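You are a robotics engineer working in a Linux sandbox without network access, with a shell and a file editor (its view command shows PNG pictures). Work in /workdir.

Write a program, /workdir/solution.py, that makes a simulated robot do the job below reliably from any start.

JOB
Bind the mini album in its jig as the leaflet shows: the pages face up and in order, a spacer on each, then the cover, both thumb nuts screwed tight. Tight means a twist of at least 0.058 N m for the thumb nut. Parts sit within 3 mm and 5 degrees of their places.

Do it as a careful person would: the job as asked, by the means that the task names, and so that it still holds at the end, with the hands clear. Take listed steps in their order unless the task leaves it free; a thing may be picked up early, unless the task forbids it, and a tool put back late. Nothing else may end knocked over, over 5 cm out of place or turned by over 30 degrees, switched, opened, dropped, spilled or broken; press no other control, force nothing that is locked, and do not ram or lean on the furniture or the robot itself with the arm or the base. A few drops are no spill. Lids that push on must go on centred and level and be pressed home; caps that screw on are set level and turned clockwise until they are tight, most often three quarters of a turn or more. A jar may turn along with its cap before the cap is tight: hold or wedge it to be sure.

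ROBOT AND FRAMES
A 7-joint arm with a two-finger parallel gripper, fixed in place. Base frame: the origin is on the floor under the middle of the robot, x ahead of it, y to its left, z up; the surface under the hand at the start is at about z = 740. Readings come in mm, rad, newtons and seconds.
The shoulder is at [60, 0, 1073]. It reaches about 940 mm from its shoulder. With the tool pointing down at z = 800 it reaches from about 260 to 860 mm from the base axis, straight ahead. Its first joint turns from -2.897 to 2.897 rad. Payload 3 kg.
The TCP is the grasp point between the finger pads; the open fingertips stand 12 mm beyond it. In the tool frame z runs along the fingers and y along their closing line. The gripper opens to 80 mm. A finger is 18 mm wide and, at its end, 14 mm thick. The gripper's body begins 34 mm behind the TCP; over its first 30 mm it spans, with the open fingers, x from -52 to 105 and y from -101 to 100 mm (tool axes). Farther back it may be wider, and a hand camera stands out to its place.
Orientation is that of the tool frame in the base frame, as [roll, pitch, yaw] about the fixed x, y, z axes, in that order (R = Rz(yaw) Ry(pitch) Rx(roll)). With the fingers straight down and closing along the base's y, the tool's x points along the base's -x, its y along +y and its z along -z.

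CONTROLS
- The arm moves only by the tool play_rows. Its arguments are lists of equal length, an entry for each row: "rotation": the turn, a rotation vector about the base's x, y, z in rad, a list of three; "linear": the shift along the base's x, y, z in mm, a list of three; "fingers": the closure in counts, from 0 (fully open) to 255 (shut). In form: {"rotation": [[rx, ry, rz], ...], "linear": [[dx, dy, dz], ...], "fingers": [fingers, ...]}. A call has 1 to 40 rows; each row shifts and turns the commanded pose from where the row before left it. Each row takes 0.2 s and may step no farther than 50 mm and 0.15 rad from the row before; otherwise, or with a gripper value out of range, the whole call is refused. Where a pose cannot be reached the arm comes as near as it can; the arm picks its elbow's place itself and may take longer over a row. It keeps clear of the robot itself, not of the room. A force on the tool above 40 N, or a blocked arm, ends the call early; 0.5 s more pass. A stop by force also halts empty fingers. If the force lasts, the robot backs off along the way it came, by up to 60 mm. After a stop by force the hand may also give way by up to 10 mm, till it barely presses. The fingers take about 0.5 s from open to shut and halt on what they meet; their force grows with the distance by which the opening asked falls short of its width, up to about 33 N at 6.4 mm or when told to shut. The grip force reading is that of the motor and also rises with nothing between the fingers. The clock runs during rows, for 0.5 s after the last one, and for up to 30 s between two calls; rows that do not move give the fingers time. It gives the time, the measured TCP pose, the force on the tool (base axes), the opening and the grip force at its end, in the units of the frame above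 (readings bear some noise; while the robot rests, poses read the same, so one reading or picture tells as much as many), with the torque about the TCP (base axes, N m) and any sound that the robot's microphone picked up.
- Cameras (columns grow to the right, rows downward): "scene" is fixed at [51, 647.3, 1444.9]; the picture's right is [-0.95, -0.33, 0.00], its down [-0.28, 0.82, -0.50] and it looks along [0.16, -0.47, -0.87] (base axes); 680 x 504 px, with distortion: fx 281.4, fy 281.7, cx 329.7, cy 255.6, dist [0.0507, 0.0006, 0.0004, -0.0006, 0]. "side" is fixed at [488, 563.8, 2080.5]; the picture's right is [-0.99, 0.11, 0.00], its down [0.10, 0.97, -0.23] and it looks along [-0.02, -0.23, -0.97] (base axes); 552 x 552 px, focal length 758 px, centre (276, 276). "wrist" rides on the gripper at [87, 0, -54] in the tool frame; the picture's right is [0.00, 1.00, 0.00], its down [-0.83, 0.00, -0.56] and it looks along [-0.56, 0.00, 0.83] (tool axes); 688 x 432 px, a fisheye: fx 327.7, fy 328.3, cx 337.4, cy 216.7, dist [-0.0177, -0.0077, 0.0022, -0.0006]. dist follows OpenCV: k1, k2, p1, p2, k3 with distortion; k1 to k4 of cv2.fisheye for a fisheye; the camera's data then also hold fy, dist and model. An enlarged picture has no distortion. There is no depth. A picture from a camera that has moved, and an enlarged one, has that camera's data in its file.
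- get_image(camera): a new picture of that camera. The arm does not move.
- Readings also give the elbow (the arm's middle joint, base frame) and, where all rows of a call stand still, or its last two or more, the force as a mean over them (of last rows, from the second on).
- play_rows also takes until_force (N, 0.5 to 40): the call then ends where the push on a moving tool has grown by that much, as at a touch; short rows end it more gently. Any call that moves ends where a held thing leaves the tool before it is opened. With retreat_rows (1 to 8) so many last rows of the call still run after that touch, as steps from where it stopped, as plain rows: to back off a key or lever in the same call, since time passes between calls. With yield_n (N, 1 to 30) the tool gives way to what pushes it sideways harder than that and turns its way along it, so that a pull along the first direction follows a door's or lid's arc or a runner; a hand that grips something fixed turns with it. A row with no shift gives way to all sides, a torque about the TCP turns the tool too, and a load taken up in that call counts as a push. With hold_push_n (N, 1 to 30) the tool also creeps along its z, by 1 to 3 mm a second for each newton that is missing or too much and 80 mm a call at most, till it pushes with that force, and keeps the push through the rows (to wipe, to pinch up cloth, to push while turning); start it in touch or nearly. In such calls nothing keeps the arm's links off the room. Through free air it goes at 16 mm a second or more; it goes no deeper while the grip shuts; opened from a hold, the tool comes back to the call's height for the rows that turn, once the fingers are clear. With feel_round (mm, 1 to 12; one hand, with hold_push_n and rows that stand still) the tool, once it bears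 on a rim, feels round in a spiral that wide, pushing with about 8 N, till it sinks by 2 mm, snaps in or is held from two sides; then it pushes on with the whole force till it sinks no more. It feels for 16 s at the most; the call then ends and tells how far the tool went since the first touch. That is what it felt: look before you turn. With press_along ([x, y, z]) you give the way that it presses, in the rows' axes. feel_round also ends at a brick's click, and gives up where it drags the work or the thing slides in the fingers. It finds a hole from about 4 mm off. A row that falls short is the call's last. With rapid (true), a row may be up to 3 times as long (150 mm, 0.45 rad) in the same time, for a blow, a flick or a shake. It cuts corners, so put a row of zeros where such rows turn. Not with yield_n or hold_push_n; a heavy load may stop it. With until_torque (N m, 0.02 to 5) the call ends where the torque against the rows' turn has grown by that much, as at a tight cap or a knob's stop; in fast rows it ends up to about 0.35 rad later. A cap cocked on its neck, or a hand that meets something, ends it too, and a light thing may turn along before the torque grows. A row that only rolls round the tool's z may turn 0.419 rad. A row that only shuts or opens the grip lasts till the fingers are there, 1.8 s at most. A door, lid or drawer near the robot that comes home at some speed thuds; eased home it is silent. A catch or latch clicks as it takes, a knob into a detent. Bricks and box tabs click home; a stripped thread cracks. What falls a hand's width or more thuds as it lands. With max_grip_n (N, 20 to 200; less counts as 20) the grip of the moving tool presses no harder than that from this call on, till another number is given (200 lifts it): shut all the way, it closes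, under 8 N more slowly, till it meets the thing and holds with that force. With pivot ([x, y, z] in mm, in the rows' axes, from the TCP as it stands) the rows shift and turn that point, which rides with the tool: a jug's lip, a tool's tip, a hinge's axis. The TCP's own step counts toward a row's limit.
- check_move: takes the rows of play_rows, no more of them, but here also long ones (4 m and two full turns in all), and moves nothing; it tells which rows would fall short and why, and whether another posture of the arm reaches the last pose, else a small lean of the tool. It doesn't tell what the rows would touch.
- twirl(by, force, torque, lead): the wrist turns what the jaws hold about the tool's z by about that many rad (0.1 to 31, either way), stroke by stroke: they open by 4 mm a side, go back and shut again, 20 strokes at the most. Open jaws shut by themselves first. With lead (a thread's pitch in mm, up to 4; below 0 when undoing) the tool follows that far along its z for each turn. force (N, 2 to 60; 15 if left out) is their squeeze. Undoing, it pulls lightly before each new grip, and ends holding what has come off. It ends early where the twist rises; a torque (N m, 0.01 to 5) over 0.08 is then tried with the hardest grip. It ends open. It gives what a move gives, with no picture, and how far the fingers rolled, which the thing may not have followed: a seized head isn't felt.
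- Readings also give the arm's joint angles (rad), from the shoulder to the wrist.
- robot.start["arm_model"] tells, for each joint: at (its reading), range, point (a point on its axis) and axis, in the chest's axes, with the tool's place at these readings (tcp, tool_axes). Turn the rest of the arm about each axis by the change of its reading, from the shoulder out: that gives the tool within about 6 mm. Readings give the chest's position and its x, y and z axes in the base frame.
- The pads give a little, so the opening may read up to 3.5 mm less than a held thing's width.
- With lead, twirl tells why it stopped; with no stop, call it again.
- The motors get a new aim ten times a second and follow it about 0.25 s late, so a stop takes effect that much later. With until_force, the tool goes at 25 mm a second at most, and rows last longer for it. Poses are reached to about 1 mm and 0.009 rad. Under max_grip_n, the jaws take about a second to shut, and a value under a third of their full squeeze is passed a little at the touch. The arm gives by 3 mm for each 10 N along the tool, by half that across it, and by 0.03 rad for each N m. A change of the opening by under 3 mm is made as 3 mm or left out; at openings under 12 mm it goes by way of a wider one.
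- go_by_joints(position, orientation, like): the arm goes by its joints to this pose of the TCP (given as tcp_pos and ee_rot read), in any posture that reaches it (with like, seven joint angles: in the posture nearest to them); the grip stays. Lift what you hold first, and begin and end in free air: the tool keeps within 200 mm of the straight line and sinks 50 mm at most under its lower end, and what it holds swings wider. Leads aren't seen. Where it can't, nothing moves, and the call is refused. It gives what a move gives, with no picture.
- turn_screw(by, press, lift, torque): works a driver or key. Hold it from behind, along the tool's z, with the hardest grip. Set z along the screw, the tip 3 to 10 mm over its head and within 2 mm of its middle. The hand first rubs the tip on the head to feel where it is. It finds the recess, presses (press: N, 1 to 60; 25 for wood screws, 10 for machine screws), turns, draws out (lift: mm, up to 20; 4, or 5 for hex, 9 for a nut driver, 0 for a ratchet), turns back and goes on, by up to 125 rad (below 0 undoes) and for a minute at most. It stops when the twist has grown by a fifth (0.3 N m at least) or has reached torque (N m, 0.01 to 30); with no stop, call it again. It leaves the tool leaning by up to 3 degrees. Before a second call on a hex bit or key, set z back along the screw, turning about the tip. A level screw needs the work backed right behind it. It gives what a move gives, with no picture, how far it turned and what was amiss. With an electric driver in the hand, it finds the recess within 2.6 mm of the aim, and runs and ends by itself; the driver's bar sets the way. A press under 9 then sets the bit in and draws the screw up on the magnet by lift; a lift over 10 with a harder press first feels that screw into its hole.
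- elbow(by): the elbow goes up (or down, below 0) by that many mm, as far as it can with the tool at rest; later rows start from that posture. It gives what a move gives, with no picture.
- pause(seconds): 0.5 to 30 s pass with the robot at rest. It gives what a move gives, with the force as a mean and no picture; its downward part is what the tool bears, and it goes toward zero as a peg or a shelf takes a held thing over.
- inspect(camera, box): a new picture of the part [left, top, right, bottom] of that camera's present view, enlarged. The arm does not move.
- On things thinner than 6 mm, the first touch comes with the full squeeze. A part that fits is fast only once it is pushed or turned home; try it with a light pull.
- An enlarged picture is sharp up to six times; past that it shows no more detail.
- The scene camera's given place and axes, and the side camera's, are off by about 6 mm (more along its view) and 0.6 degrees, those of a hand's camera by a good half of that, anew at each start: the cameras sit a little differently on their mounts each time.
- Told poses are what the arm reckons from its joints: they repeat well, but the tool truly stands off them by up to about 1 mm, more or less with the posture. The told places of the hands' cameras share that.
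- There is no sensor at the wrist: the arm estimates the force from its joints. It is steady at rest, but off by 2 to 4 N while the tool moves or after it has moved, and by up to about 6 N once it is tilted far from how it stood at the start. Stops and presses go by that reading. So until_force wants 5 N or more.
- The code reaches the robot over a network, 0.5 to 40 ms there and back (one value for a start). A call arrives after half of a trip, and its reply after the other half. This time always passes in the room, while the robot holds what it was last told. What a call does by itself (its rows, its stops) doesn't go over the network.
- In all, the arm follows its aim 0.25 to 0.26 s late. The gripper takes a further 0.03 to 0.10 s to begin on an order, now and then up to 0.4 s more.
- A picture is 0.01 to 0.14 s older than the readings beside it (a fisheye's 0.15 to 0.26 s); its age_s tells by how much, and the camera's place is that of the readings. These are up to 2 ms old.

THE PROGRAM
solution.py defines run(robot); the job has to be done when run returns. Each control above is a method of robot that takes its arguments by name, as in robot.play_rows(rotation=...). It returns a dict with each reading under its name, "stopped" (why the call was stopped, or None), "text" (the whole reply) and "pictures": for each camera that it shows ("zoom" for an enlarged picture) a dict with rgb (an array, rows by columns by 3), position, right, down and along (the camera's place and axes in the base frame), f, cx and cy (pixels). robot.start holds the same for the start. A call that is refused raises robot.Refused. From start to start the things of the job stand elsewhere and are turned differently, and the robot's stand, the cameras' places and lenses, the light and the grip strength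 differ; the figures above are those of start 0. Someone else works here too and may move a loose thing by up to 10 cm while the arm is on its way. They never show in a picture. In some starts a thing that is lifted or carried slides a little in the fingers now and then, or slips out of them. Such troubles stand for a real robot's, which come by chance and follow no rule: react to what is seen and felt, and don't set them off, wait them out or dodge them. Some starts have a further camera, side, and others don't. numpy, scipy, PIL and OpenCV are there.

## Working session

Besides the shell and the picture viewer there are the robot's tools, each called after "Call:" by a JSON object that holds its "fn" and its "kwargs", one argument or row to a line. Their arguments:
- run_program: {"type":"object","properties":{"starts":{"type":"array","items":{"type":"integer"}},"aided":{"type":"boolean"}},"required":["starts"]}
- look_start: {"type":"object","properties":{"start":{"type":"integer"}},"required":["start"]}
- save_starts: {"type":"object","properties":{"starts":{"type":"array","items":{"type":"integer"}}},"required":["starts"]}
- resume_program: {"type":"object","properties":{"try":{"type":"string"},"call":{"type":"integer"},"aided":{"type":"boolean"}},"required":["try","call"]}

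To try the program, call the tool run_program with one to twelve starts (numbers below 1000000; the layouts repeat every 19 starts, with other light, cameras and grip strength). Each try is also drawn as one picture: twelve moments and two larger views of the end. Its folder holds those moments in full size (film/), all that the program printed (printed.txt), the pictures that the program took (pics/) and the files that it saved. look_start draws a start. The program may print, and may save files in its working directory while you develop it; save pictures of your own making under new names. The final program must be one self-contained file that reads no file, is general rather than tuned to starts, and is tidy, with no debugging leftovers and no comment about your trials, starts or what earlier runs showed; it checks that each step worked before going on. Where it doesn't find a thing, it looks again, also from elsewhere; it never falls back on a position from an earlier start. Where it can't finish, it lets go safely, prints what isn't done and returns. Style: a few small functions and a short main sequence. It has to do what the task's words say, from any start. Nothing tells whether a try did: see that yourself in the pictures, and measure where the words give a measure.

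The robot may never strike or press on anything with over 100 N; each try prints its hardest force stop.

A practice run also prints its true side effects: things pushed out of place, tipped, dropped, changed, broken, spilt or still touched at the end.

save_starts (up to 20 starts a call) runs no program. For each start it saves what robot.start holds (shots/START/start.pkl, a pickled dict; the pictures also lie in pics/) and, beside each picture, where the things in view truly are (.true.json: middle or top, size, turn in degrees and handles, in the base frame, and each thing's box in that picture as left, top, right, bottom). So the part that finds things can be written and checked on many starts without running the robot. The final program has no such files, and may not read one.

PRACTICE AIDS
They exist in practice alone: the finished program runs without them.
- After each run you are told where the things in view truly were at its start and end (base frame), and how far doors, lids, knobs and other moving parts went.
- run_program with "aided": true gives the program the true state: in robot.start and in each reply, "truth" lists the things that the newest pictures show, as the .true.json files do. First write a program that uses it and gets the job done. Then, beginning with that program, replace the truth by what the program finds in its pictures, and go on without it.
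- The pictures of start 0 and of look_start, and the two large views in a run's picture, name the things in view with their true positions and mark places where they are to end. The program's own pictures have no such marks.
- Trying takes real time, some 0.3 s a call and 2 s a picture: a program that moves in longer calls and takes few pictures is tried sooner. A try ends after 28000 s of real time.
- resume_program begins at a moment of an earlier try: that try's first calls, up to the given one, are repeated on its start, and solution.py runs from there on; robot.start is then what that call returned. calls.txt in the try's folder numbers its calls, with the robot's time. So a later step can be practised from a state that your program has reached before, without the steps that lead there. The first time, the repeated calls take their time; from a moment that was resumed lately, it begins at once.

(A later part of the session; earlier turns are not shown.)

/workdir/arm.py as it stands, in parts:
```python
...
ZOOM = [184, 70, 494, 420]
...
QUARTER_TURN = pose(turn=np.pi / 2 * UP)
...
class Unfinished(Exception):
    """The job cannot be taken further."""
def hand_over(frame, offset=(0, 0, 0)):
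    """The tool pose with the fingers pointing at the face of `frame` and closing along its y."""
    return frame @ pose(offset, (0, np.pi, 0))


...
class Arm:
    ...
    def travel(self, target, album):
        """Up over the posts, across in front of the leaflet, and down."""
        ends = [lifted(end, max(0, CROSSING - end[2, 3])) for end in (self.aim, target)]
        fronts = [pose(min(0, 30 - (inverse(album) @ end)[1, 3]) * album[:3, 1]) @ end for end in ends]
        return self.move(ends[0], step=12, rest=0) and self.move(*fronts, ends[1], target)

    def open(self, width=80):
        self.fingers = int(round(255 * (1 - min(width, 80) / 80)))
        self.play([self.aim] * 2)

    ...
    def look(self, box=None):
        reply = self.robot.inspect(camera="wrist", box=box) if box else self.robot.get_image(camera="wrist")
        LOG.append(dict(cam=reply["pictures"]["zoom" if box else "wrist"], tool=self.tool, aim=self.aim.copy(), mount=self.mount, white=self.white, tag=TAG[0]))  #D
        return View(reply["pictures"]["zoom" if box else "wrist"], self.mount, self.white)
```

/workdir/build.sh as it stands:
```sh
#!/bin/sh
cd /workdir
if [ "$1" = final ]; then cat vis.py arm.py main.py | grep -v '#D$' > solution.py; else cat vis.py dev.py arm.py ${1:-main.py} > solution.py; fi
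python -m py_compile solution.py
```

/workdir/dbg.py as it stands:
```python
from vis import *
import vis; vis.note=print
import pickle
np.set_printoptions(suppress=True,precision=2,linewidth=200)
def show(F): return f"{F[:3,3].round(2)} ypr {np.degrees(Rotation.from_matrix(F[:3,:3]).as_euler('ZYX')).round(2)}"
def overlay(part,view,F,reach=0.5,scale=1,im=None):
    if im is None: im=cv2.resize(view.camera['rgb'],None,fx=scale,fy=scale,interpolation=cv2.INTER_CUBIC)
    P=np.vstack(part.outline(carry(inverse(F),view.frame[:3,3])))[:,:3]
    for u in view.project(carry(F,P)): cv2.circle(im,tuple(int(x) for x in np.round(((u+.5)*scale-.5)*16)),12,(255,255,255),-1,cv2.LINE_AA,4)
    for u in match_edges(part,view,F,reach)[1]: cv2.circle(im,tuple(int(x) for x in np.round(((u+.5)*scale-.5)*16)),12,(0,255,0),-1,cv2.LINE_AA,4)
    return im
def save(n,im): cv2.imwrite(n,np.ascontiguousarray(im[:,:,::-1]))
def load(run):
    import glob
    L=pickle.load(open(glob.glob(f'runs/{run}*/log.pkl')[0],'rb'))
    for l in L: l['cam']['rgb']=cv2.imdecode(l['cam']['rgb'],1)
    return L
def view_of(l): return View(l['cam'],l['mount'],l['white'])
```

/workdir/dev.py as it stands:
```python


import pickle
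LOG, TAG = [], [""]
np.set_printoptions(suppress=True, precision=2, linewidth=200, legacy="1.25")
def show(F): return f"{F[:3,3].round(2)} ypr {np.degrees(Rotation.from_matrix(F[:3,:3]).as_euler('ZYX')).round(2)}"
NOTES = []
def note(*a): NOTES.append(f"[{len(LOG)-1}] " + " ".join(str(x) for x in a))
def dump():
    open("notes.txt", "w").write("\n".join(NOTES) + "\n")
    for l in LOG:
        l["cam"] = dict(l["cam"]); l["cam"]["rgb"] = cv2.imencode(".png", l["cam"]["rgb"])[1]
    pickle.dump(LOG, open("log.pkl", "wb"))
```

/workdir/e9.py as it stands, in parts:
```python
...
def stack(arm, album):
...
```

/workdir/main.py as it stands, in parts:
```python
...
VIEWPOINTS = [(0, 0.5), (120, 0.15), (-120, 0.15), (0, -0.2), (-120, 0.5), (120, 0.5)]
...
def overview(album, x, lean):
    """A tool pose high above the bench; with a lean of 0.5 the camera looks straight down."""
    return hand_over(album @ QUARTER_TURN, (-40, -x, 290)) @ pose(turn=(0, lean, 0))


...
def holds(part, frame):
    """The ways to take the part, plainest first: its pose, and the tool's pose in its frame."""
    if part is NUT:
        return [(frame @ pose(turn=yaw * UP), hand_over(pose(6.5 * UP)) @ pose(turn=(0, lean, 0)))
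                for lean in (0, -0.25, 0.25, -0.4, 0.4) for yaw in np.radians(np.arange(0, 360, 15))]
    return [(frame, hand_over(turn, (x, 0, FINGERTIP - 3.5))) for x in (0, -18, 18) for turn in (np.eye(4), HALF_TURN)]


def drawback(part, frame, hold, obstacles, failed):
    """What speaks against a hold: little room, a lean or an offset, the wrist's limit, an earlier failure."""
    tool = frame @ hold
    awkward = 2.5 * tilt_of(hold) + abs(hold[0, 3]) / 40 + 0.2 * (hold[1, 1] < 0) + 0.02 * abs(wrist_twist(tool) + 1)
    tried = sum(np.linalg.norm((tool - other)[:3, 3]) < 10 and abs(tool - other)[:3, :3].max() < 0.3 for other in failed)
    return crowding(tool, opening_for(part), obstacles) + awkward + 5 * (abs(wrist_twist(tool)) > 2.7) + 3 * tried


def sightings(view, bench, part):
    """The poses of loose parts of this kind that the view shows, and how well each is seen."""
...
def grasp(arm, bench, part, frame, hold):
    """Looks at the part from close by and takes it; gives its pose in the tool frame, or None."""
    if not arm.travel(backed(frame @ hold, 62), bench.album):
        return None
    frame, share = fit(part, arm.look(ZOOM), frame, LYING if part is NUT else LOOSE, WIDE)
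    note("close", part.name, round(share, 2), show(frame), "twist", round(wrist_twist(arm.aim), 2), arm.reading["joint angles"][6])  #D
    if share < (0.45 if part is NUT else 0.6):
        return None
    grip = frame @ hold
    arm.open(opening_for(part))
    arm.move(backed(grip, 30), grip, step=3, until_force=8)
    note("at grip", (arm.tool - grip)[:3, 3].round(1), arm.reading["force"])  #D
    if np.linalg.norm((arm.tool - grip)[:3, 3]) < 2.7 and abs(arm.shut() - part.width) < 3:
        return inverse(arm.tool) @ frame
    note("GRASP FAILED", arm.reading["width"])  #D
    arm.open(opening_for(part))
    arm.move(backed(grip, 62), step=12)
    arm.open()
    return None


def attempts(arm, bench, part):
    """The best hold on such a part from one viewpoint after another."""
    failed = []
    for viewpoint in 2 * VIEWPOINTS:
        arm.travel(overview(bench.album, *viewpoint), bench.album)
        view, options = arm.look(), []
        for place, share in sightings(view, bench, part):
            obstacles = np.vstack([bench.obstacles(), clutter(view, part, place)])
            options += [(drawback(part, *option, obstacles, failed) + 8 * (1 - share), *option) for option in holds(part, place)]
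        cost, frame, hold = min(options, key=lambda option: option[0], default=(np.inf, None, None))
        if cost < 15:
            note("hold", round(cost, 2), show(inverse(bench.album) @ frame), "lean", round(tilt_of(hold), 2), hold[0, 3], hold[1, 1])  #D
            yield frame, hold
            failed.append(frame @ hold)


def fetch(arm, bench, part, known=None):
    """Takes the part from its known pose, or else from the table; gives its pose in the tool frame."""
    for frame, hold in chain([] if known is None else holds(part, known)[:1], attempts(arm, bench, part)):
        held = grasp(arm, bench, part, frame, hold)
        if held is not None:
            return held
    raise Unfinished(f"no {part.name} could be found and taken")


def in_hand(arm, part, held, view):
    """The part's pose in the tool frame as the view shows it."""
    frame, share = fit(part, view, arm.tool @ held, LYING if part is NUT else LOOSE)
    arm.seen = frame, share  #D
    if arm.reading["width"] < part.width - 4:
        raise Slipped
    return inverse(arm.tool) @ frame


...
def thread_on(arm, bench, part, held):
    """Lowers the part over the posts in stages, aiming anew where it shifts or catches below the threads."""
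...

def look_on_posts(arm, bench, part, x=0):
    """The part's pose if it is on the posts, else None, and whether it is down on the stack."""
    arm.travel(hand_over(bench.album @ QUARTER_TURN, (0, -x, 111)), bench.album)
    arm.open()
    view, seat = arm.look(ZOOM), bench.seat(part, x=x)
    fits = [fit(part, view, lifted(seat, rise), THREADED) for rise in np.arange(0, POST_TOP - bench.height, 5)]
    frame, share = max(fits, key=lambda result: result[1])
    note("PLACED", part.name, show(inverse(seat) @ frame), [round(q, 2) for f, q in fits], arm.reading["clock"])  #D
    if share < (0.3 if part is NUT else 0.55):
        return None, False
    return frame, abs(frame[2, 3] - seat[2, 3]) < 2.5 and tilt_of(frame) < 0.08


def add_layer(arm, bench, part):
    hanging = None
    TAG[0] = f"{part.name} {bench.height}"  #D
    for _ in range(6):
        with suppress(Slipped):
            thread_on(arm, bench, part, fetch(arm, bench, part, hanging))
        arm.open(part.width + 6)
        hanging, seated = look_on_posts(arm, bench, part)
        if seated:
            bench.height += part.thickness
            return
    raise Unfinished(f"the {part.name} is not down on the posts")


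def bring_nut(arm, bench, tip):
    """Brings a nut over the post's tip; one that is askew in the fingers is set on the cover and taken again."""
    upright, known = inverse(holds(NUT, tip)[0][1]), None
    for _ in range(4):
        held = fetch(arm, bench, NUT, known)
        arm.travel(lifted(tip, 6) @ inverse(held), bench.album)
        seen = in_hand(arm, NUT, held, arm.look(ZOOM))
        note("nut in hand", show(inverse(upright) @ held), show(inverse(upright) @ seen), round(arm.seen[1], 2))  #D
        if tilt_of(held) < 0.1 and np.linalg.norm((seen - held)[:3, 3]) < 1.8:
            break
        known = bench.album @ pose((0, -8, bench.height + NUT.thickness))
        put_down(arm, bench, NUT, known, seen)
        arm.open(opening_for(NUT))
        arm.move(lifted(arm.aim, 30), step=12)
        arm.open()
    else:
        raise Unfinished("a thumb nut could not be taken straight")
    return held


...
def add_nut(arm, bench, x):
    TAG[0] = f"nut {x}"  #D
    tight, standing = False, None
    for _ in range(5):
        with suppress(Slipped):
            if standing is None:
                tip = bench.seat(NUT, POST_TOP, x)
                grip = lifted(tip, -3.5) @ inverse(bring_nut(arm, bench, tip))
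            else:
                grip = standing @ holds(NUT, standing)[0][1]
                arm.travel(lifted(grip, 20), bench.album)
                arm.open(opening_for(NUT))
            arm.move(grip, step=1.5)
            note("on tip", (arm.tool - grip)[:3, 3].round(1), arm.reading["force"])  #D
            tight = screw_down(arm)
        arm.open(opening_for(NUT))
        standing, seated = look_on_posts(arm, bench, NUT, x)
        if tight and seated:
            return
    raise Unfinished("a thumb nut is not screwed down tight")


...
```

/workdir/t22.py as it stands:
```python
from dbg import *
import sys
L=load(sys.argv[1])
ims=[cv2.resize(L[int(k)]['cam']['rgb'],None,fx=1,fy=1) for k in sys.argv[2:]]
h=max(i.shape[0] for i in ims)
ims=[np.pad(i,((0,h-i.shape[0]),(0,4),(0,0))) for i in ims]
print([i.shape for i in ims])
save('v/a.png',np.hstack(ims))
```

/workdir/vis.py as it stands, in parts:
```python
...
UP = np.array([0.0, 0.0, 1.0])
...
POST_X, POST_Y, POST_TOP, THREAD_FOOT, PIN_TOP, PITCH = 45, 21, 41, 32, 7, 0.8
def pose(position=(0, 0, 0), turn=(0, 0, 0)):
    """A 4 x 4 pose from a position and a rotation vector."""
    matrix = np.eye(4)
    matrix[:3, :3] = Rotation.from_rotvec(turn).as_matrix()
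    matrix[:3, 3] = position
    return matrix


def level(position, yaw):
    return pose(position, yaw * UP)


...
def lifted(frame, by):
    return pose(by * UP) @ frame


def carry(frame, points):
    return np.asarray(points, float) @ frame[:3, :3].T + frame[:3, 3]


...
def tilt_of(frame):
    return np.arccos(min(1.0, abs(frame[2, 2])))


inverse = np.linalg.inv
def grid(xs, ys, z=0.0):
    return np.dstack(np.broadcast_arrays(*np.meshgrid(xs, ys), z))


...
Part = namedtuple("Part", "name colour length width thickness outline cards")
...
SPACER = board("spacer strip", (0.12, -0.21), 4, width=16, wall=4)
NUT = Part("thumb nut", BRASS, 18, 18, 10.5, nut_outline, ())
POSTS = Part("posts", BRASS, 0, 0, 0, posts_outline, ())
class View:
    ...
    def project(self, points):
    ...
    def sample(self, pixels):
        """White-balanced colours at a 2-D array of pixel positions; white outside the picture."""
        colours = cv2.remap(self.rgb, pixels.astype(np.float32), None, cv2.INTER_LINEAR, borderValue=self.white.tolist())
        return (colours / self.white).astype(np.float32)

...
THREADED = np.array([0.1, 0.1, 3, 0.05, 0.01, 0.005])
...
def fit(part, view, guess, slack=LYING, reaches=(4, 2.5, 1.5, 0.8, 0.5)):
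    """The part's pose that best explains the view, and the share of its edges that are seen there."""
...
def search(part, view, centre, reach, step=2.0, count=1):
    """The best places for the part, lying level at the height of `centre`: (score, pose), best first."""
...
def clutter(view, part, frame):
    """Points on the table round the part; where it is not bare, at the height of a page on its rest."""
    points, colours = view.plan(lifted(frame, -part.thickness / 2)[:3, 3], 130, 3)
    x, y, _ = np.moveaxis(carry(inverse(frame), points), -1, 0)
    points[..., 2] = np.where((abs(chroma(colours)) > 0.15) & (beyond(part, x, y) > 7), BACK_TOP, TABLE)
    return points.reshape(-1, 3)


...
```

View /workdir/v/a.png

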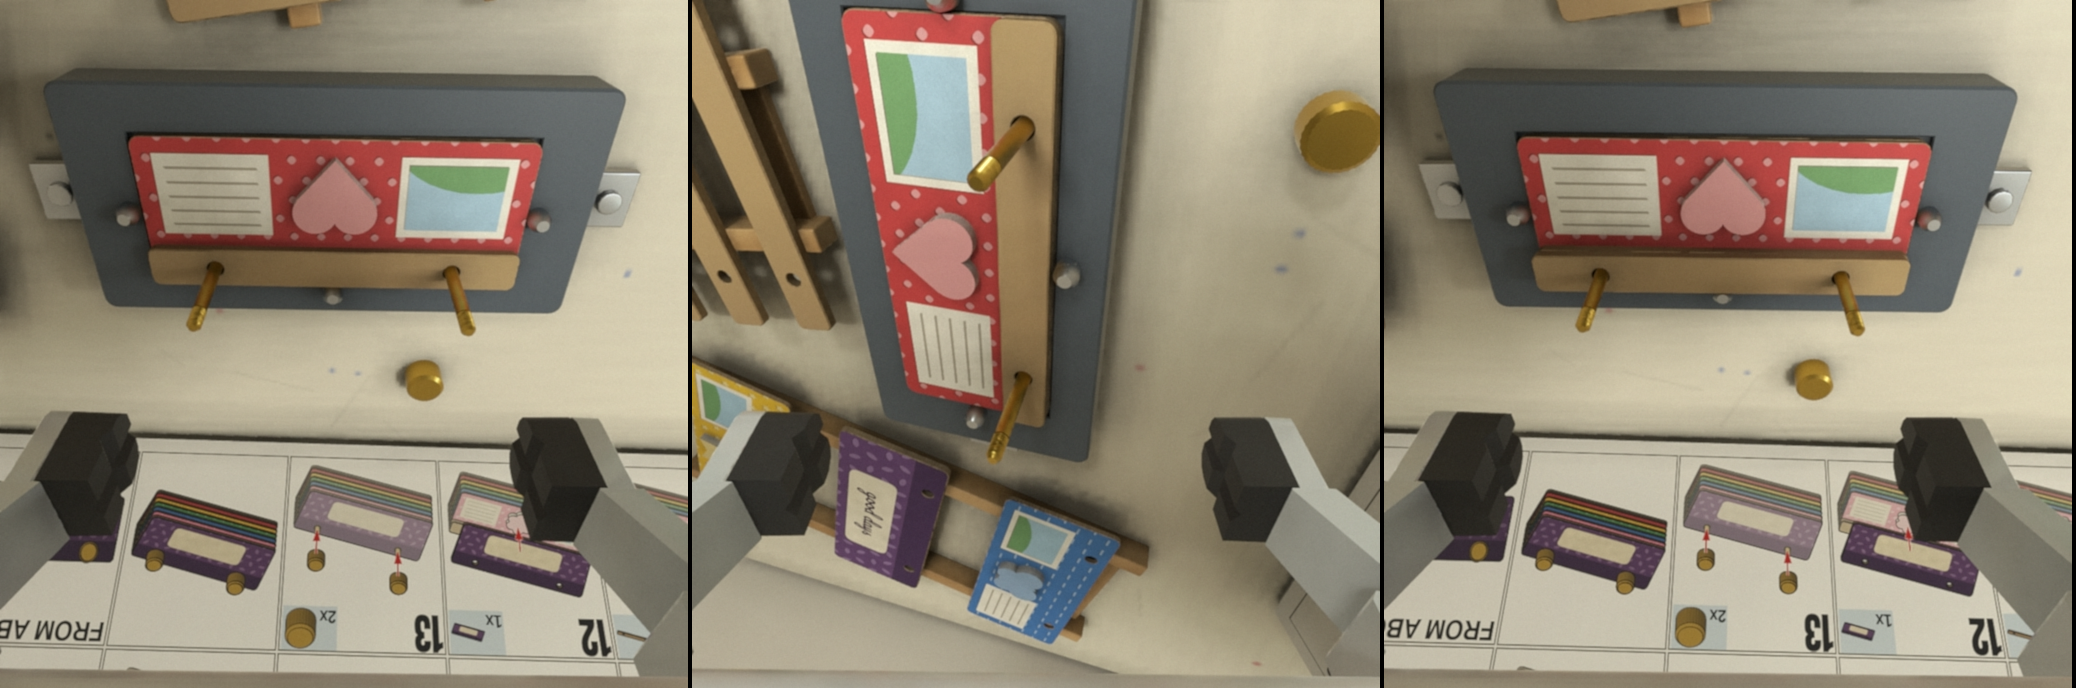

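```bash
cd /workdir && python - <<'E'
m=open('main.py').read()
old=m[m.index("def fetch"):m.index("def in_hand")]
new='''def fetch(arm, bench, part):
    """Finds and takes a loose part of this kind; gives its pose in the tool frame."""
    failed = []
    for viewpoint in 2 * VIEWPOINTS:
        arm.travel(overview(bench.album, *viewpoint), bench.album)
        view, options = arm.look(), []
        for place, share in sightings(view, bench, part):
            obstacles = np.vstack([bench.obstacles(), clutter(view, part, place)])
            options += [(drawback(part, *option, obstacles, failed) + 8 * (1 - share), *option) for option in holds(part, place)]
        cost, frame, hold = min(options, key=lambda option: option[0], default=(np.inf, None, None))
        if cost < 15:
            note("hold", round(cost, 2), show(inverse(bench.album) @ frame), "lean", round(tilt_of(hold), 2), hold[0, 3], hold[1, 1])  #D
            held = grasp(arm, bench, part, frame, hold)
            if held is not None:
                return held
            failed.append(frame @ hold)
    raise Unfinished(f"no {part.name} could be found and taken")


'''
m=m.replace(old,new)
m=m.replace(m[m.index("def attempts"):m.index("def fetch")],"")
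old=m[m.index("def look_on_posts"):m.index("def bring_nut")]
new='''def look_on_posts(arm, bench, part, x=0):
    """The part's most likely pose on the posts, how well it is seen there, and whether that is down on the stack."""
    arm.travel(hand_over(bench.album @ QUARTER_TURN, (0, -x, 111)), bench.album)
    arm.open()
    view, seat = arm.look(ZOOM), bench.seat(part, x=x)
    model, slack = (SPACER_TOP, THREADED * (1, 1, 1, 0.01, 1, 1)) if part is SPACER else (part, THREADED)
    fits = [fit(model, view, lifted(seat, rise), slack) for rise in np.arange(0, POST_TOP - bench.height, 5)]
    frame, share = max(fits, key=lambda result: result[1])
    note("PLACED", part.name, show(inverse(seat) @ frame), [round(q, 2) for f, q in fits], arm.reading["clock"])  #D
    return frame, share, abs(frame[2, 3] - seat[2, 3]) < 2.5 and tilt_of(frame) < 0.08


def add_layer(arm, bench, part):
    """Threads the part on; where it stays hanging on the posts, it is taken again there."""
    hanging = None
    TAG[0] = f"{part.name} {bench.height}"  #D
    for _ in range(6):
        threaded = False
        with suppress(Slipped):
            held = fetch(arm, bench, part) if hanging is None else grasp(arm, bench, part, *holds(part, hanging)[0])
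            threaded = held is None or thread_on(arm, bench, part, held)
        arm.open(part.width + 6)
        frame, share, seated = look_on_posts(arm, bench, part)
        hanging = frame if share > (0.3 if threaded else 0.6) else None
        if hanging is not None and seated:
            bench.height += part.thickness
            return
    raise Unfinished(f"the {part.name} is not down on the posts")


'''
m=m.replace(old,new)
m=m.replace("""step=3, until_force=8)


def look_on""","""step=3, until_force=8)
    return stage > 0


def look_on""")
m=m.replace("""        held = fetch(arm, bench, NUT, known)
""","""        held = None if known is None else grasp(arm, bench, NUT, *holds(NUT, known)[0])
        held = fetch(arm, bench, NUT) if held is None else held
""")
m=m.replace("""        standing, seated = look_on_posts(arm, bench, NUT, x)
        if tight and seated:""","""        frame, share, seated = look_on_posts(arm, bench, NUT, x)
        standing = frame if share > 0.3 else None
        if tight and seated:""")
open('main.py','w').write(m)
v=open('vis.py').read()
v=v.replace("NUT = Part(","SPACER_TOP = SPACER._replace(outline=lambda eye: SPACER.outline(eye)[1:])\nNUT = Part(")
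open('vis.py','w').write(v)
E
./build.sh; cat > t23.py <<'E'
from dbg import *
import re,sys
for run in sys.argv[1:]:
    L=load(run); N=open(f'runs/{run}/notes.txt').read()
    m=re.search(r'album \[(.*?)\] ypr \[(.*?)\] [\d.]+\n\[8\] leaf',N); p=np.array(m[1].split(),float); e=np.radians(np.array(m[2].split(),float))
    album=pose(p,Rotation.from_euler('ZYX',e).as_rotvec())
    for k in re.findall(r'\[(\d+)\] PLACED spacer',N):
        l=L[int(k)]; h=float(l['tag'].split()[-1]); seat=album@pose((0,21,h+4))
        fits=[fit(SPACER_TOP,view_of(l),lifted(seat,r),THREADED*(1,1,1,.01,1,1)) for r in np.arange(0,41-h,5)]
        f,q=max(fits,key=lambda r:r[1])
        print(k,show(inverse(seat)@f),[round(float(q),2) for f,q in fits])
E
python t23.py 016_start19 016_start20
```

```text
23 [-0.04 -0.05 -0.14] ypr [ 0.12  0.26 -0.  ] [0.96, 0.96, 0.36, 0.01, 0.01, 0.03, 0.03, 0.0]
38 [ 0.06 -0.    4.35] ypr [-0.18 -0.52  0.  ] [0.29, 0.29, 0.29, 0.01, 0.0, 0.02, 0.03, 0.0]
64 [0.05 0.03 8.69] ypr [-0.21 -0.25  0.  ] [0.66, 0.62, 0.62, 0.62, 0.0, 0.02, 0.03, 0.0]
84 [-0.04 -0.   11.22] ypr [0.05 0.23 0.  ] [0.3, 0.3, 0.3, 0.34, 0.01, 0.03, 0.03, 0.0]
105 [ 0.09 -0.02  8.5 ] ypr [-0.39 -0.7   0.  ] [0.96, 0.96, 0.96, 0.97, 0.01, 0.02, 0.02, 0.0]
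128 [0.12 0.01 8.06] ypr [-0.43 -0.84  0.  ] [0.96, 0.96, 0.96, 0.34, 0.01, 0.03, 0.03, 0.0]
25 [ 0.07 -0.02 -0.1 ] ypr [-0.26 -0.51  0.  ] [0.95, 0.96, 0.01, 0.01, 0.02, 0.02, 0.03, 0.01]
36 [0.09 0.01 3.74] ypr [-0.34 -0.72  0.  ] [0.68, 0.68, 0.68, 0.0, 0.02, 0.02, 0.02, 0.01]
44 [ 0.03 -0.04  7.87] ypr [-0.1  -0.33 -0.  ] [0.97, 0.97, 0.97, 0.97, 0.02, 0.02, 0.02, 0.0]
71 [0.11 0.01 8.1 ] ypr [-0.59 -0.42  0.  ] [0.89, 0.93, 0.93, 0.34, 0.02, 0.03, 0.03, 0.01]
93 [-0.01 -0.   10.37] ypr [0.01 0.15 0.  ] [0.3, 0.3, 0.3, 0.34, 0.02, 0.03, 0.03, 0.01]
115 [-0.01 -0.   10.18] ypr [-0.02  0.31 -0.  ] [0.3, 0.3, 0.3, 0.34, 0.02, 0.02, 0.01, 0.01]
```

Call:
{"fn": "run_program", "kwargs": {
  "starts": [19,20]
}}

```text
start 19: the program ran to its end; ended at 658 s after 425 calls; force stops 0; side effects: none; picture: runs/017_start19/film.png
truly, at the start (base frame, mm): heart page middle [331.0, 414.0, 755.0], turned -29.0 degrees; spacer strip middle [408.0, 176.0, 754.0], turned -37.0 degrees; star page middle [570.0, 105.0, 755.0], turned -64.0 degrees; spacer strip middle [428.0, 204.0, 754.0], turned -37.0 degrees; leaf page middle [285.0, 337.0, 755.0], turned -32.0 degrees; spacer strip middle [449.0, 231.0, 754.0], turned -37.0 degrees; butterfly page middle [726.0, 193.0, 755.0], turned -58.0 degrees; spacer strip middle [469.0, 258.0, 754.0], turned -37.0 degrees; flower page middle [377.0, 491.0, 755.0], turned -33.0 degrees; spacer strip middle [489.0, 285.0, 754.0], turned -37.0 degrees; album cover middle [648.0, 149.0, 753.0], turned -60.0 degrees; thumb nut middle [436.0, 554.0, 746.0], turned 18.0 degrees; thumb nut middle [597.0, 430.0, 746.0], turned 108.0 degrees; page rest middle [331.0, 414.0, 746.0], turned -31.0 degrees
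truly, at the end (base frame, mm): heart page middle [559.0, 329.0, 762.0], turned -45.0 degrees; spacer strip middle [574.0, 344.0, 786.0], turned -45.0 degrees; star page middle [559.0, 329.0, 768.0], turned -45.0 degrees; spacer strip middle [574.0, 344.0, 780.0], turned -45.0 degrees; leaf page middle [559.0, 330.0, 773.0], turned -45.0 degrees; spacer strip middle [574.0, 344.0, 763.0], turned -45.0 degrees; butterfly page middle [559.0, 330.0, 779.0], turned -45.0 degrees; spacer strip middle [574.0, 344.0, 769.0], turned -45.0 degrees; flower page middle [559.0, 329.0, 785.0], turned -45.0 degrees; spacer strip middle [574.0, 344.0, 774.0], turned -45.0 degrees; album cover middle [559.0, 330.0, 789.0], turned -45.0 degrees; thumb nut middle [553.0, 321.0, 797.0], turned -74.0 degrees; thumb nut middle [597.0, 430.0, 746.0], turned 108.0 degrees; album back middle [559.0, 329.0, 778.0], turned -45.0 degrees; spacer rest middle [449.0, 231.0, 746.0], turned -37.0 degrees; page rest middle [648.0, 149.0, 746.0], turned -61.0 degrees
Not done: a thumb nut could not be taken straight

start 20: the program ran to its end; ended at 528 s after 312 calls; force stops 0; side effects: none; picture: runs/017_start20/film.png
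truly, at the start (base frame, mm): heart page middle [358.0, 368.0, 755.0], turned -47.0 degrees; spacer strip middle [434.0, 168.0, 754.0], turned -43.0 degrees; star page middle [607.0, 46.0, 755.0], turned -50.0 degrees; spacer strip middle [457.0, 193.0, 754.0], turned -43.0 degrees; leaf page middle [290.0, 309.0, 755.0], turned -50.0 degrees; spacer strip middle [480.0, 218.0, 754.0], turned -43.0 degrees; butterfly page middle [739.0, 168.0, 755.0], turned -44.0 degrees; spacer strip middle [504.0, 243.0, 754.0], turned -43.0 degrees; flower page middle [425.0, 428.0, 755.0], turned -51.0 degrees; spacer strip middle [527.0, 268.0, 754.0], turned -43.0 degrees; album cover middle [673.0, 107.0, 753.0], turned -46.0 degrees; thumb nut middle [482.0, 518.0, 746.0], turned -86.0 degrees; thumb nut middle [589.0, 406.0, 746.0], turned -87.0 degrees; page rest middle [358.0, 368.0, 746.0], turned -49.0 degrees; spacer rest middle [480.0, 218.0, 746.0], turned -43.0 degrees; album back middle [595.0, 293.0, 778.0], turned -45.0 degrees
truly, at the end (base frame, mm): heart page middle [595.0, 293.0, 762.0], turned -45.0 degrees; spacer strip middle [609.0, 308.0, 763.0], turned -45.0 degrees; star page middle [594.0, 294.0, 768.0], turned -45.0 degrees; spacer strip middle [609.0, 308.0, 780.0], turned -45.0 degrees; leaf page middle [595.0, 293.0, 773.0], turned -45.0 degrees; spacer strip middle [610.0, 308.0, 769.0], turned -45.0 degrees; butterfly page middle [595.0, 293.0, 779.0], turned -45.0 degrees; spacer strip middle [610.0, 308.0, 774.0], turned -45.0 degrees; flower page middle [595.0, 294.0, 785.0], turned -45.0 degrees; spacer strip middle [527.0, 268.0, 754.0], turned -43.0 degrees; album cover middle [673.0, 107.0, 753.0], turned -46.0 degrees; thumb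 nut middle [482.0, 518.0, 746.0], turned -86.0 degrees; thumb nut middle [589.0, 406.0, 746.0], turned -87.0 degrees; page rest middle [358.0, 368.0, 746.0], turned -49.0 degrees; spacer rest middle [480.0, 218.0, 746.0], turned -43.0 degrees; album back middle [595.0, 293.0, 778.0], turned -45.0 degrees
Not done: no spacer strip could be found and taken
```

```bash
cd /workdir && grep -v "seen" runs/017_start19/notes.txt | grep -v level | cut -c1-220; echo; tail -60 runs/017_start20/notes.txt | cut -c1-200
```

```text
[-1] album guess 0.91 [566. 336. 759.] ypr [136.   0.   0.]
[0] album 0.93 0.96 [561.53 326.21 749.12] ypr [133.66   0.     0.01]
[8] mount [ 2.83  1.52 -7.09] ypr [-0.69 -0.15  0.02] album [559.87 327.78 758.82] ypr [-45.26   0.04  -0.04] 0.84
[8] leaflet [155.53  -0.02   1.05] -223 201
[9] hold 0.34 [-220.67 -101.24   -3.87] ypr [16.19 -0.03  0.01] lean 0.0 0.0 1.0
[10] close heart page 0.88 [332.34 413.1  753.56] ypr [-29.09  -0.13  -0.48] twist -2.28 1.225
[10] at grip [ 0.1  0.2 -0.1] [0.2, 1.9, 2.0]
[15] PLACED heart page [-0.16 -0.46  0.51] ypr [0.13 0.22 0.33] [0.96, 0.96, 0.96, 0.96, 0.96, 0.96, 0.39, 0.01, 0.0] 66.1
[16] hold 1.57 [  -8.67 -148.2    -3.1 ] ypr [ 8.1  -0.04  0.03] lean 0.0 0.0 1.0
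[17] close spacer strip 0.85 [448.49 230.04 756.44] ypr [-37.1    0.18   0.1 ] twist -1.97 0.955
[17] at grip [ 0.1 -0.3 -0.2] [-0.4, 0.4, -1.7]
[25] PLACED spacer strip [ 0.04 -0.02 -0.52] ypr [-0.15 -0.24  0.  ] [0.63, 0.63, 0.01, 0.01, 0.0, 0.03, 0.03, 0.0] 108.2
[26] hold 2.62 [ 165.43 -151.59   -4.57] ypr [-18.52   0.03   0.04] lean 0.0 0.0 1.0
[27] close star page 0.95 [569.69 103.65 753.69] ypr [-63.71  -0.09  -0.27] twist -2.1 1.026
[27] at grip [-0.1  0.2  0.4] [0.0, 0.0, 0.3]
[41] PLACED star page [ 0.04 -0.53  0.22] ypr [0.3  0.02 0.26] [0.9, 0.9, 0.89, 0.82, 0.9, 0.01, 0.02] 160.3
[42] hold 1.76 [ -12.37 -114.1     1.22] ypr [ 8.11 -0.04  0.03] lean 0.0 0.0 1.0
[43] close spacer strip 0.86 [468.8  257.01 756.85] ypr [-37.16   0.35   0.05] twist -1.99 1.086
[43] at grip [-0.  -0.3  0. ] [1.5, 0.0, 1.2]
[51] PLACED spacer strip [ 0.07 -0.03  0.24] ypr [-0.23 -0.46  0.  ] [0.97, 0.97, 0.01, 0.01, 0.04, 0.03, 0.0] 202.0
[52] hold 0.4 [-199.29 -188.42   -4.03] ypr [13.18 -0.05  0.02] lean 0.0 0.0 1.0
[53] close leaf page 0.88 [285.85 336.09 753.62] ypr [-32.07  -0.1   -0.39] twist -2.32 1.573
[53] at grip [0.1 0.2 0.2] [0.4, -0.2, 0.0]
[61] PLACED leaf page [-0.14 -0.09  0.34] ypr [0.19 0.17 0.04] [0.95, 0.95, 0.95, 0.95, 0.95, 0.03] 243.9
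[62] hold 2.31 [-167.15  -99.84   -6.46] ypr [-75.83   0.03   0.05] lean 0.0 0.0 1.0
[63] close spacer strip 0.27 [369.99 377.27 752.49] ypr [-120.26   -0.08    0.43] twist 2.51 -2.937
[64] hold 2.08 [-255.91 -121.61   -0.62] ypr [-76.72   0.03   0.03] lean 0.0 0.0 1.0
[65] close spacer strip 0.17 [284.15 429.36 759.06] ypr [-120.76   -0.01   -0.6 ] twist 2.3 -2.758
[66] hold 2.18 [-18.71 -81.13  -1.32] ypr [ 8.08 -0.05  0.03] lean 0.0 0.0 1.0
[67] close spacer strip 0.85 [489.38 284.26 756.88] ypr [-37.15   0.27  -0.2 ] twist -2.02 1.295
[67] at grip [-0.3 -0.4 -0.1] [0.4, -1.0, 0.5]
[72] PLACED spacer strip [-0.04  0.05  0.02] ypr [ 0.33 -0.21 -0.  ] [0.95, 0.95, 0.03, 0.03, 0.0, 0.02] 308.5
[73] hold 0.24 [215.19  21.98  -4.92] ypr [-12.57  -0.02   0.05] lean 0.0 0.0 1.0
[74] close butterfly page 0.92 [726.59 191.72 753.57] ypr [-57.7   -0.09  -0.34] twist -2.07 1.292
[74] at grip [-0.   0.   0.2] [-0.1, -2.1, 0.1]
[79] PLACED butterfly page [ 0.08 -0.2  -0.02] ypr [-0.03  0.08  0.15] [0.95, 0.95, 0.95, 0.95, 0.94] 344.8
[80] hold 2.16 [-260.51 -120.96   -1.55] ypr [-75.9    0.03   0.04] lean 0.0 0.0 1.0
[81] close spacer strip 0.41 [285.61 432.86 757.35] ypr [-120.95   -0.16   -0.04] twist 2.31 -2.637
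[82] hold 1.9 [  -3.3  -181.6    -3.01] ypr [ 8.2  -0.04  0.03] lean 0.0 0.0 1.0
[83] close spacer strip 0.7 [428.07 203.15 756.62] ypr [-37.09   0.3   -0.01] twist -1.93 1.272
[83] at grip [ 0.5  0.2 -0.2] [0.6, -0.9, -0.9]
[88] PLACED spacer strip [ 0.06  0.03 -1.21] ypr [-0.27 -0.3   0.  ] [0.63, 0.63, 0.03, 0.0, 0.02] 394.9
[89] hold 0.28 [-241.76  -14.58   -3.12] ypr [12.23 -0.01  0.  ] lean 0.0 0.0 1.0
[90] close flower page 0.99 [378.43 490.39 753.43] ypr [-33.06  -0.29  -0.38] twist -2.35 1.785
[90] at grip [-0.5  0.2  0.2] [-0.8, 0.2, -0.3]
[95] PLACED flower page [ 0.28 -0.34 -0.37] ypr [-0.01 -0.04 -0.26] [0.95, 0.95, 0.95, 0.95] 431.0
[96] hold 1.17 [   1.13 -214.41    0.55] ypr [ 7.9  -0.04  0.03] lean 0.0 0.0 1.0
[97] close spacer strip 0.87 [407.43 176.17 756.96] ypr [-37.1    0.6   -0.35] twist -1.89 1.232
[97] at grip [0.2 0.1 0.1] [1.5, -0.2, 1.6]
[105] PLACED spacer strip [-0.01 -0.    2.71] ypr [-0.02  0.26 -0.  ] [0.3, 0.36, 0.0] 471.8
[106] close spacer strip 0.98 [573.04 345.05 789.38] ypr [-45.17  -1.44   1.29] twist -2.16 1.606
[106] at grip [0.1 0.5 2.1] [-1.5, -1.7, 4.8]
[106] GRASP FAILED 0.6
[107] PLACED spacer strip [ 0.04  0.02 -2.31] ypr [-0.14 -0.39  0.  ] [0.63, 0.36, 0.0] 497.6
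[108] hold 0.76 [191.48 -64.51  -6.53] ypr [-14.45  -0.05   0.03] lean 0.0 0.0 1.0
[109] close album cover 0.88 [648.02 147.24 753.73] ypr [-59.72  -0.39  -0.21] twist -2.07 1.484
[109] at grip [0.4 0.3 0.5] [1.1, -0.4, 0.9]
[127] PLACED album cover [ 0.06  0.15 -0.81] ypr [-0.05 -0.2  -1.09] [0.86, 0.86, 0.86] 556.5
[128] hold 0.42 [-245.39   71.78   -8.11] ypr [89.1  -0.04 -0.04] lean 0.0 0.0 1.0
[129] close thumb nut 0.98 [437.3  552.9  749.54] ypr [43.98 -0.    0.  ] twist -0.99 0.595
[129] at grip [-0.1  0.3  0.4] [0.9, -1.5, -0.1]
[130] nut in hand [-0.23 -0.36 -0.26] ypr [-0.    0.23 -0.02] [-1.72  0.19  1.92] ypr [ 0.11  0.22 -0.02] 0.6
[130] STOP stopped in row 9: the force on the tool changed by as much as was asked; the commanded pos [555.1, 321.5, 807.0] [-0.2, -0.7, 1.2] 17.2 583.7
[131] close thumb nut 0.96 [554.92 321.61 800.36] ypr [-45.09   0.04  -0.04] twist -2.15 1.566
[131] at grip [ 0.7  0.1 -0.3] [-1.8, -0.2, 0.8]
[132] nut in hand [-0.41 -0.54  0.26] ypr [ 0.03  0.04 -0.  ] [-2.11  0.08  1.77] ypr [ 0.1   0.04 -0.  ] 0.69
[133] close thumb nut 0.96 [555.12 321.68 800.6 ] ypr [-44.63   0.04  -0.04] twist -2.15 1.559
[133] at grip [0.2 0.3 0.2] [0.9, -0.2, 0.2]
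[134] nut in hand [ 0.1  -0.35 -0.1 ] ypr [-0.02  0.04 -0.  ] [-1.67  0.06  1.71] ypr [-0.02  0.03 -0.  ] 0.71
[135] close thumb nut 0.96 [554.83 321.83 800.48] ypr [-44.67   0.04  -0.04] twist -2.15 1.564
[135] at grip [ 0.3 -0.2 -0.4] [-0.1, -0.5, 0.0]
[136] nut in hand [-0.49 -0.02  0.28] ypr [ 0.06  0.04 -0.01] [-1.87  0.24  1.69] ypr [ 0.09  0.04 -0.01] 0.6

[90]   seen 0.83 0.92 True [-30. -66.  -4.]
[90]   seen 0.79 0.73 True [-260.  -48.   -3.]
[90]   seen 0.76 0.55 True [-170. -181.   -4.]
[90]   seen 0.75 0.5 True [-266. -149.   -3.]
[90]   seen 0.75 0.55 True [-162.  -54.   -5.]
[90]   seen 0.65 0.61 True [ 230. -176.   -5.]
[90]   seen 0.63 0.44 True [ -53. -147.   -5.]
[90] hold 2.54 [-260.16  -48.36   -3.05] ypr [86.84  0.01 -0.02] lean 0.0 0.0 -1.0
[91] close spacer strip 0.08 [372.65 448.87 755.86] ypr [39.72  0.01  0.44] twist 2.13 -2.388
[92]   seen 0.83 0.9 True [-30. -66.  -4.]
[92]   seen 0.8 0.73 True [-159.  -55.   -2.]
[92]   seen 0.76 0.47 True [-165. -172.   -1.]
[92]   seen 0.69 0.41 True [   7. -121.   -4.]
[92]   seen 0.69 0.47 True [-257.  -89.    0.]
[92]   seen 0.67 0.56 True [ -54. -123.   -5.]
[92]   seen 0.62 0.64 False [-46. 448.  -2.]
[92] hold 2.57 [-159.04  -55.03   -1.64] ypr [86.73  0.01 -0.01] lean 0.0 0.0 -1.0
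[93] close spacer strip 0.03 [438.63 372.78 757.4 ] ypr [41.35 -0.    0.46] twist 2.32 -2.588
[94]   seen 0.81 0.89 True [-30. -66.  -2.]
[94]   seen 0.75 0.25 True [-267. -135.   -3.]
[94]   seen 0.73 0.33 True [  -1. -119.   -3.]
[94]   seen 0.7 0.46 True [ -57. -122.   -4.]
[94]   seen 0.67 0.24 True [-261.  -36.   -3.]
[94]   seen 0.66 0.33 True [-167.  -54.   -4.]
[94]   seen 0.61 0.59 True [ 130. -137.   -4.]
[94] hold 3.82 [-29.51 -66.3   -1.84] ypr [ 2.1  -0.01 -0.02] lean 0.0 -18.0 1.0
[95] close spacer strip 0.86 [526.98 267.49 755.77] ypr [-43.22  -0.33   1.24] twist -2.09 1.492
[95] STOP stopped in row 23: the force on the tool changed by as much as was asked; the commanded po [514.3, 280.1, 770.5] [-0.9, -0.5, 1.1] 20.5 479.7
[95] at grip [0.6 0.4 6.3] [-0.9, -0.5, 1.1]
[95] GRASP FAILED 20.5
[96]   seen 0.84 0.84 True [-30. -66.  -3.]
[96]   seen 0.78 0.48 True [-261.  -62.   -3.]
[96]   seen 0.7 0.51 True [-163.  -53.   -7.]
[96]   seen 0.68 0.39 False [ 23. 477.  -2.]
[96]   seen 0.64 0.19 True [138.  19.  -4.]
[96]   seen 0.55 0.49 True [235. -16.  -3.]
[96]   seen 0.53 0.15 True [189.  39.  -3.]
[96] hold 3.79 [-29.54 -66.26  -3.49] ypr [ 2.02 -0.01 -0.02] lean 0.0 18.0 -1.0
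[97] close spacer strip 0.86 [526.62 268.01 754.85] ypr [-43.22   0.64   0.07] twist 1.11 -1.59
[97] STOP stopped in row 21: the force on the tool changed by as much as was asked; the commanded po [540.3, 255.0, 770.9] [-1.8, -3.0, -0.1] 19.8 501.2
[97] at grip [ 0.5 -0.6  7.8] [-1.8, -3.0, -0.1]
[97] GRASP FAILED 19.8
[98]   seen 0.8 0.91 True [-29. -67.  -3.]
[98]   seen 0.72 0.44 True [   2. -145.   -6.]
[98]   seen 0.72 0.5 True [-261.  -49.   -3.]
[98]   seen 0.69 0.47 True [-269. -174.   -3.]
[98]   seen 0.67 0.47 True [ -58. -148.   -6.]
[98]   seen 0.64 0.29 True [-167.  -54.   -3.]
[98]   seen 0.64 0.29 True [-174. -180.   -3.]
[98] hold 4.12 [-29.15 -66.61  -2.82] ypr [ 2.07 -0.01 -0.02] lean 0.0 -18.0 -1.0
[99] close spacer strip 0.54 [527.19 267.37 754.18] ypr [-43.23   1.52   0.04] twist 1.05 -1.529
[100]   seen 0.82 0.91 True [-30. -66.  -5.]
[100]   seen 0.81 0.73 True [-160.  -54.   -2.]
[100]   seen 0.79 0.73 True [-167. -179.   -2.]
[100]   seen 0.73 0.47 True [-259.  -99.   -0.]
[100]   seen 0.68 0.41 True [ -53. -152.   -5.]
[100]   seen 0.64 0.43 True [   4. -145.   -5.]
[100]   seen 0.61 0.56 True [240. -12.  -7.]
[100] hold 2.56 [-166.86 -179.46   -1.93] ypr [86.82  0.02 -0.01] lean 0.0 0.0 -1.0
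[101] close spacer strip 0.26 [348.25 288.02 756.26] ypr [41.25 -1.16  0.18] twist 2.3 -2.913
```

```bash
cd /workdir && python t22.py 017_start20 94 95 && ls shots | head -30 && python - <<'E'
import json,glob,numpy as np
for s in range(19):
    T=json.load(open(f'shots/{s}/pics/000_scene.true.json')) if glob.glob(f'shots/{s}/pics/000_scene.true.json') else None
    if s==1: print(json.dumps(T)[:1500])
E
```

```text
[(688, 692, 3), (688, 692, 3)]
0
1
10
11
12
13
14
15
16
17
18
2
3
4
5
6
7
8
9
{"time_s": 0.0, "things": [{"name": "heart page", "centre": [358.0, 368.0, 755.0], "size": [140.0, 58.0, 6.0], "yaw": -47.0, "tilt": 0, "foot_top_z": [752.0, 758.0], "box": [433, 364, 494, 457]}, {"name": "spacer strip", "centre": [434.0, 168.0, 754.0], "size": [140.0, 16.0, 4.0], "yaw": -43.0, "tilt": 0, "foot_top_z": [752.0, 756.0], "box": [453, 286, 486, 339]}, {"name": "star page", "centre": [607.0, 46.0, 755.0], "size": [140.0, 58.0, 6.0], "yaw": -50.0, "tilt": 0, "foot_top_z": [752.0, 758.0], "box": [415, 233, 444, 267]}, {"name": "spacer strip", "centre": [457.0, 193.0, 754.0], "size": [140.0, 16.0, 4.0], "yaw": -43.0, "tilt": 0, "foot_top_z": [752.0, 756.0], "box": [440, 286, 469, 340]}, {"name": "leaf page", "centre": [290.0, 309.0, 755.0], "size": [140.0, 58.0, 6.0], "yaw": -50.0, "tilt": 0, "foot_top_z": [752.0, 758.0], "box": [483, 368, 556, 466]}, {"name": "spacer strip", "centre": [480.0, 218.0, 754.0], "size": [140.0, 16.0, 4.0], "yaw": -43.0, "tilt": 0, "foot_top_z": [752.0, 756.0], "box": [426, 287, 453, 340]}, {"name": "butterfly page", "centre": [739.0, 168.0, 755.0], "size": [140.0, 58.0, 6.0], "yaw": -44.0, "tilt": 0, "foot_top_z": [752.0, 758.0], "box": [353, 231, 378, 265]}, {"name": "spacer strip", "centre": [504.0, 243.0, 754.0], "size": [140.0, 16.0, 4.0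], "yaw": -43.0, "tilt": 0, "foot_top_z": [752.0, 756.0], "box": [413, 287, 437, 340]}, {"name": "flower page", "centre": [425.0, 428.0, 755.0], "size": [140.0, 58.0, 6.0], "yaw": -51.0, "tilt": 0, "f
```

View /workdir/v/a.png

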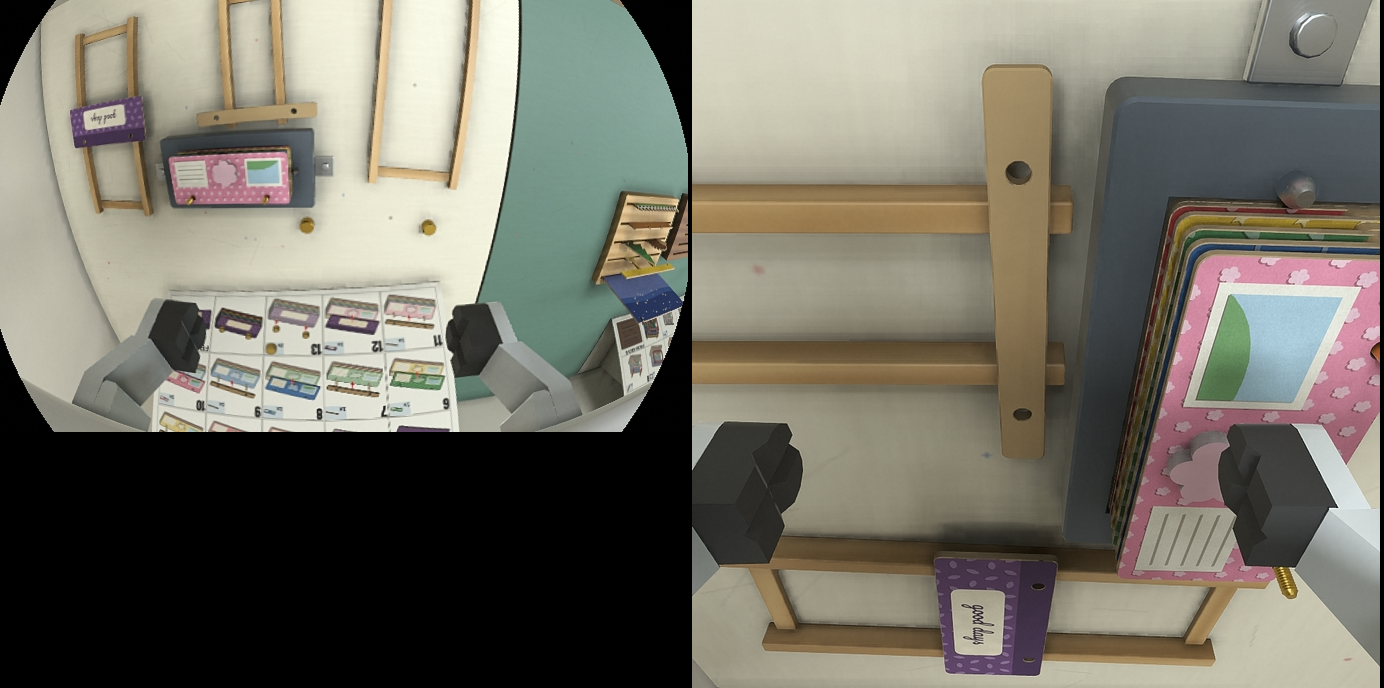

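```bash
cd /workdir && cat > t24.py <<'E'
from dbg import *
import re,json
def album_of(run):
    N=open(f'runs/{run}/notes.txt').read()
    m=re.search(r'album \[(.*?)\] ypr \[(.*?)\] [\d.]+\n\[\d+\] leaf',N); p=np.array(m[1].split(),float); e=np.radians(np.array(m[2].split(),float))
    return pose(p,Rotation.from_euler('ZYX',e).as_rotvec())
if __name__=='__main__':
  run='017_start20'; L=load(run); A=album_of(run)
  ims=[]
  for k in (3,4,8,95):
    v=view_of(L[k]); v.mount=L[95]['mount']
    P=grid(np.arange(-110,110,.25),np.arange(70,-90,-.25),0)
    im=np.uint8(np.clip(v.sample(v.project(carry(A,P)))*220,0,255))
    for x in range(-100,101,10): cv2.line(im,((x+110)*4,0),((x+110)*4,640),(255,255,0) if x%50==0 else (0,200,200),1)
    for y in range(-80,71,10): cv2.line(im,(0,(70-y)*4),(880,(70-y)*4),(255,255,0) if y%50==0 else (0,200,200),1)
    ims.append(im)
  save('v/a.png',np.vstack([np.hstack(ims[:2]),np.hstack(ims[2:])]))
  for s in range(19):
    T=json.load(open(f'shots/{s}/pics/000_scene.true.json'))['things']+json.load(open(f'shots/{s}/pics/000_wrist.true.json'))['things']
    b=[t for t in T if t['name']=='album back']
    if not b: print(s,'no back',set(t['name'] for t in T)); continue
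    A=level(b[0]['centre'],np.radians(b[0]['yaw']))
    if A[:3,1]@A[:3,3]<0: A=A@pose(turn=np.pi*UP)
    sp=sorted({(*carry(inverse(A),t['centre'])[:2].round().tolist(),(t['yaw']-b[0]['yaw']+90)%180-90) for t in T if t['name']=='spacer strip'},key=lambda p:-p[1])
    print(s,sp[:2])
E
python t24.py
```

```text
0 [(-18.0, -81.0, 8.0), (-13.0, -114.0, 8.0)]
1 [(-30.0, -66.0, 2.0), (-29.0, -100.0, 2.0)]
2 no back {'leaf page', 'flower page', 'thumb nut', 'page rest', 'heart page', 'spacer strip', 'butterfly page', 'album cover', 'star page'}
3 [(6.0, -80.0, -17.0), (-3.0, -113.0, -17.0)]
4 [(-45.0, -81.0, 19.0), (-35.0, -112.0, 19.0)]
5 [(-9.0, -77.0, 13.0), (-2.0, -111.0, 13.0)]
6 [(42.0, -70.0, -10.0), (37.0, -103.0, -10.0)]
7 [(-33.0, -84.0, 17.0), (-23.0, -117.0, 17.0)]
8 [(-18.0, -88.0, 22.0), (-4.0, -120.0, 22.0)]
9 [(5.0, -71.0, -10.0), (-1.0, -105.0, -10.0)]
10 [(-27.0, -94.0, -3.0), (-29.0, -128.0, -3.0)]
11 no back {'leaf page', 'flower page', 'thumb nut', 'page rest', 'heart page', 'spacer strip', 'butterfly page', 'album cover', 'star page'}
12 [(30.0, -92.0, 23.0), (43.0, -124.0, 23.0)]
13 [(-15.0, -60.0, -1.0), (-16.0, -95.0, -1.0)]
14 no back {'leaf page', 'flower page', 'thumb nut', 'heart page', 'spacer strip', 'butterfly page', 'album cover', 'star page'}
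15 [(-61.0, -75.0, 8.0), (-57.0, -109.0, 8.0)]
16 no back {'leaf page', 'flower page', 'thumb nut', 'heart page', 'spacer strip', 'butterfly page', 'album cover', 'star page'}
17 [(-2.0, -83.0, 3.0), (-1.0, -117.0, 3.0)]
18 no back {'leaf page', 'flower page', 'thumb nut', 'page rest', 'heart page', 'spacer strip', 'butterfly page', 'album cover', 'star page'}
```

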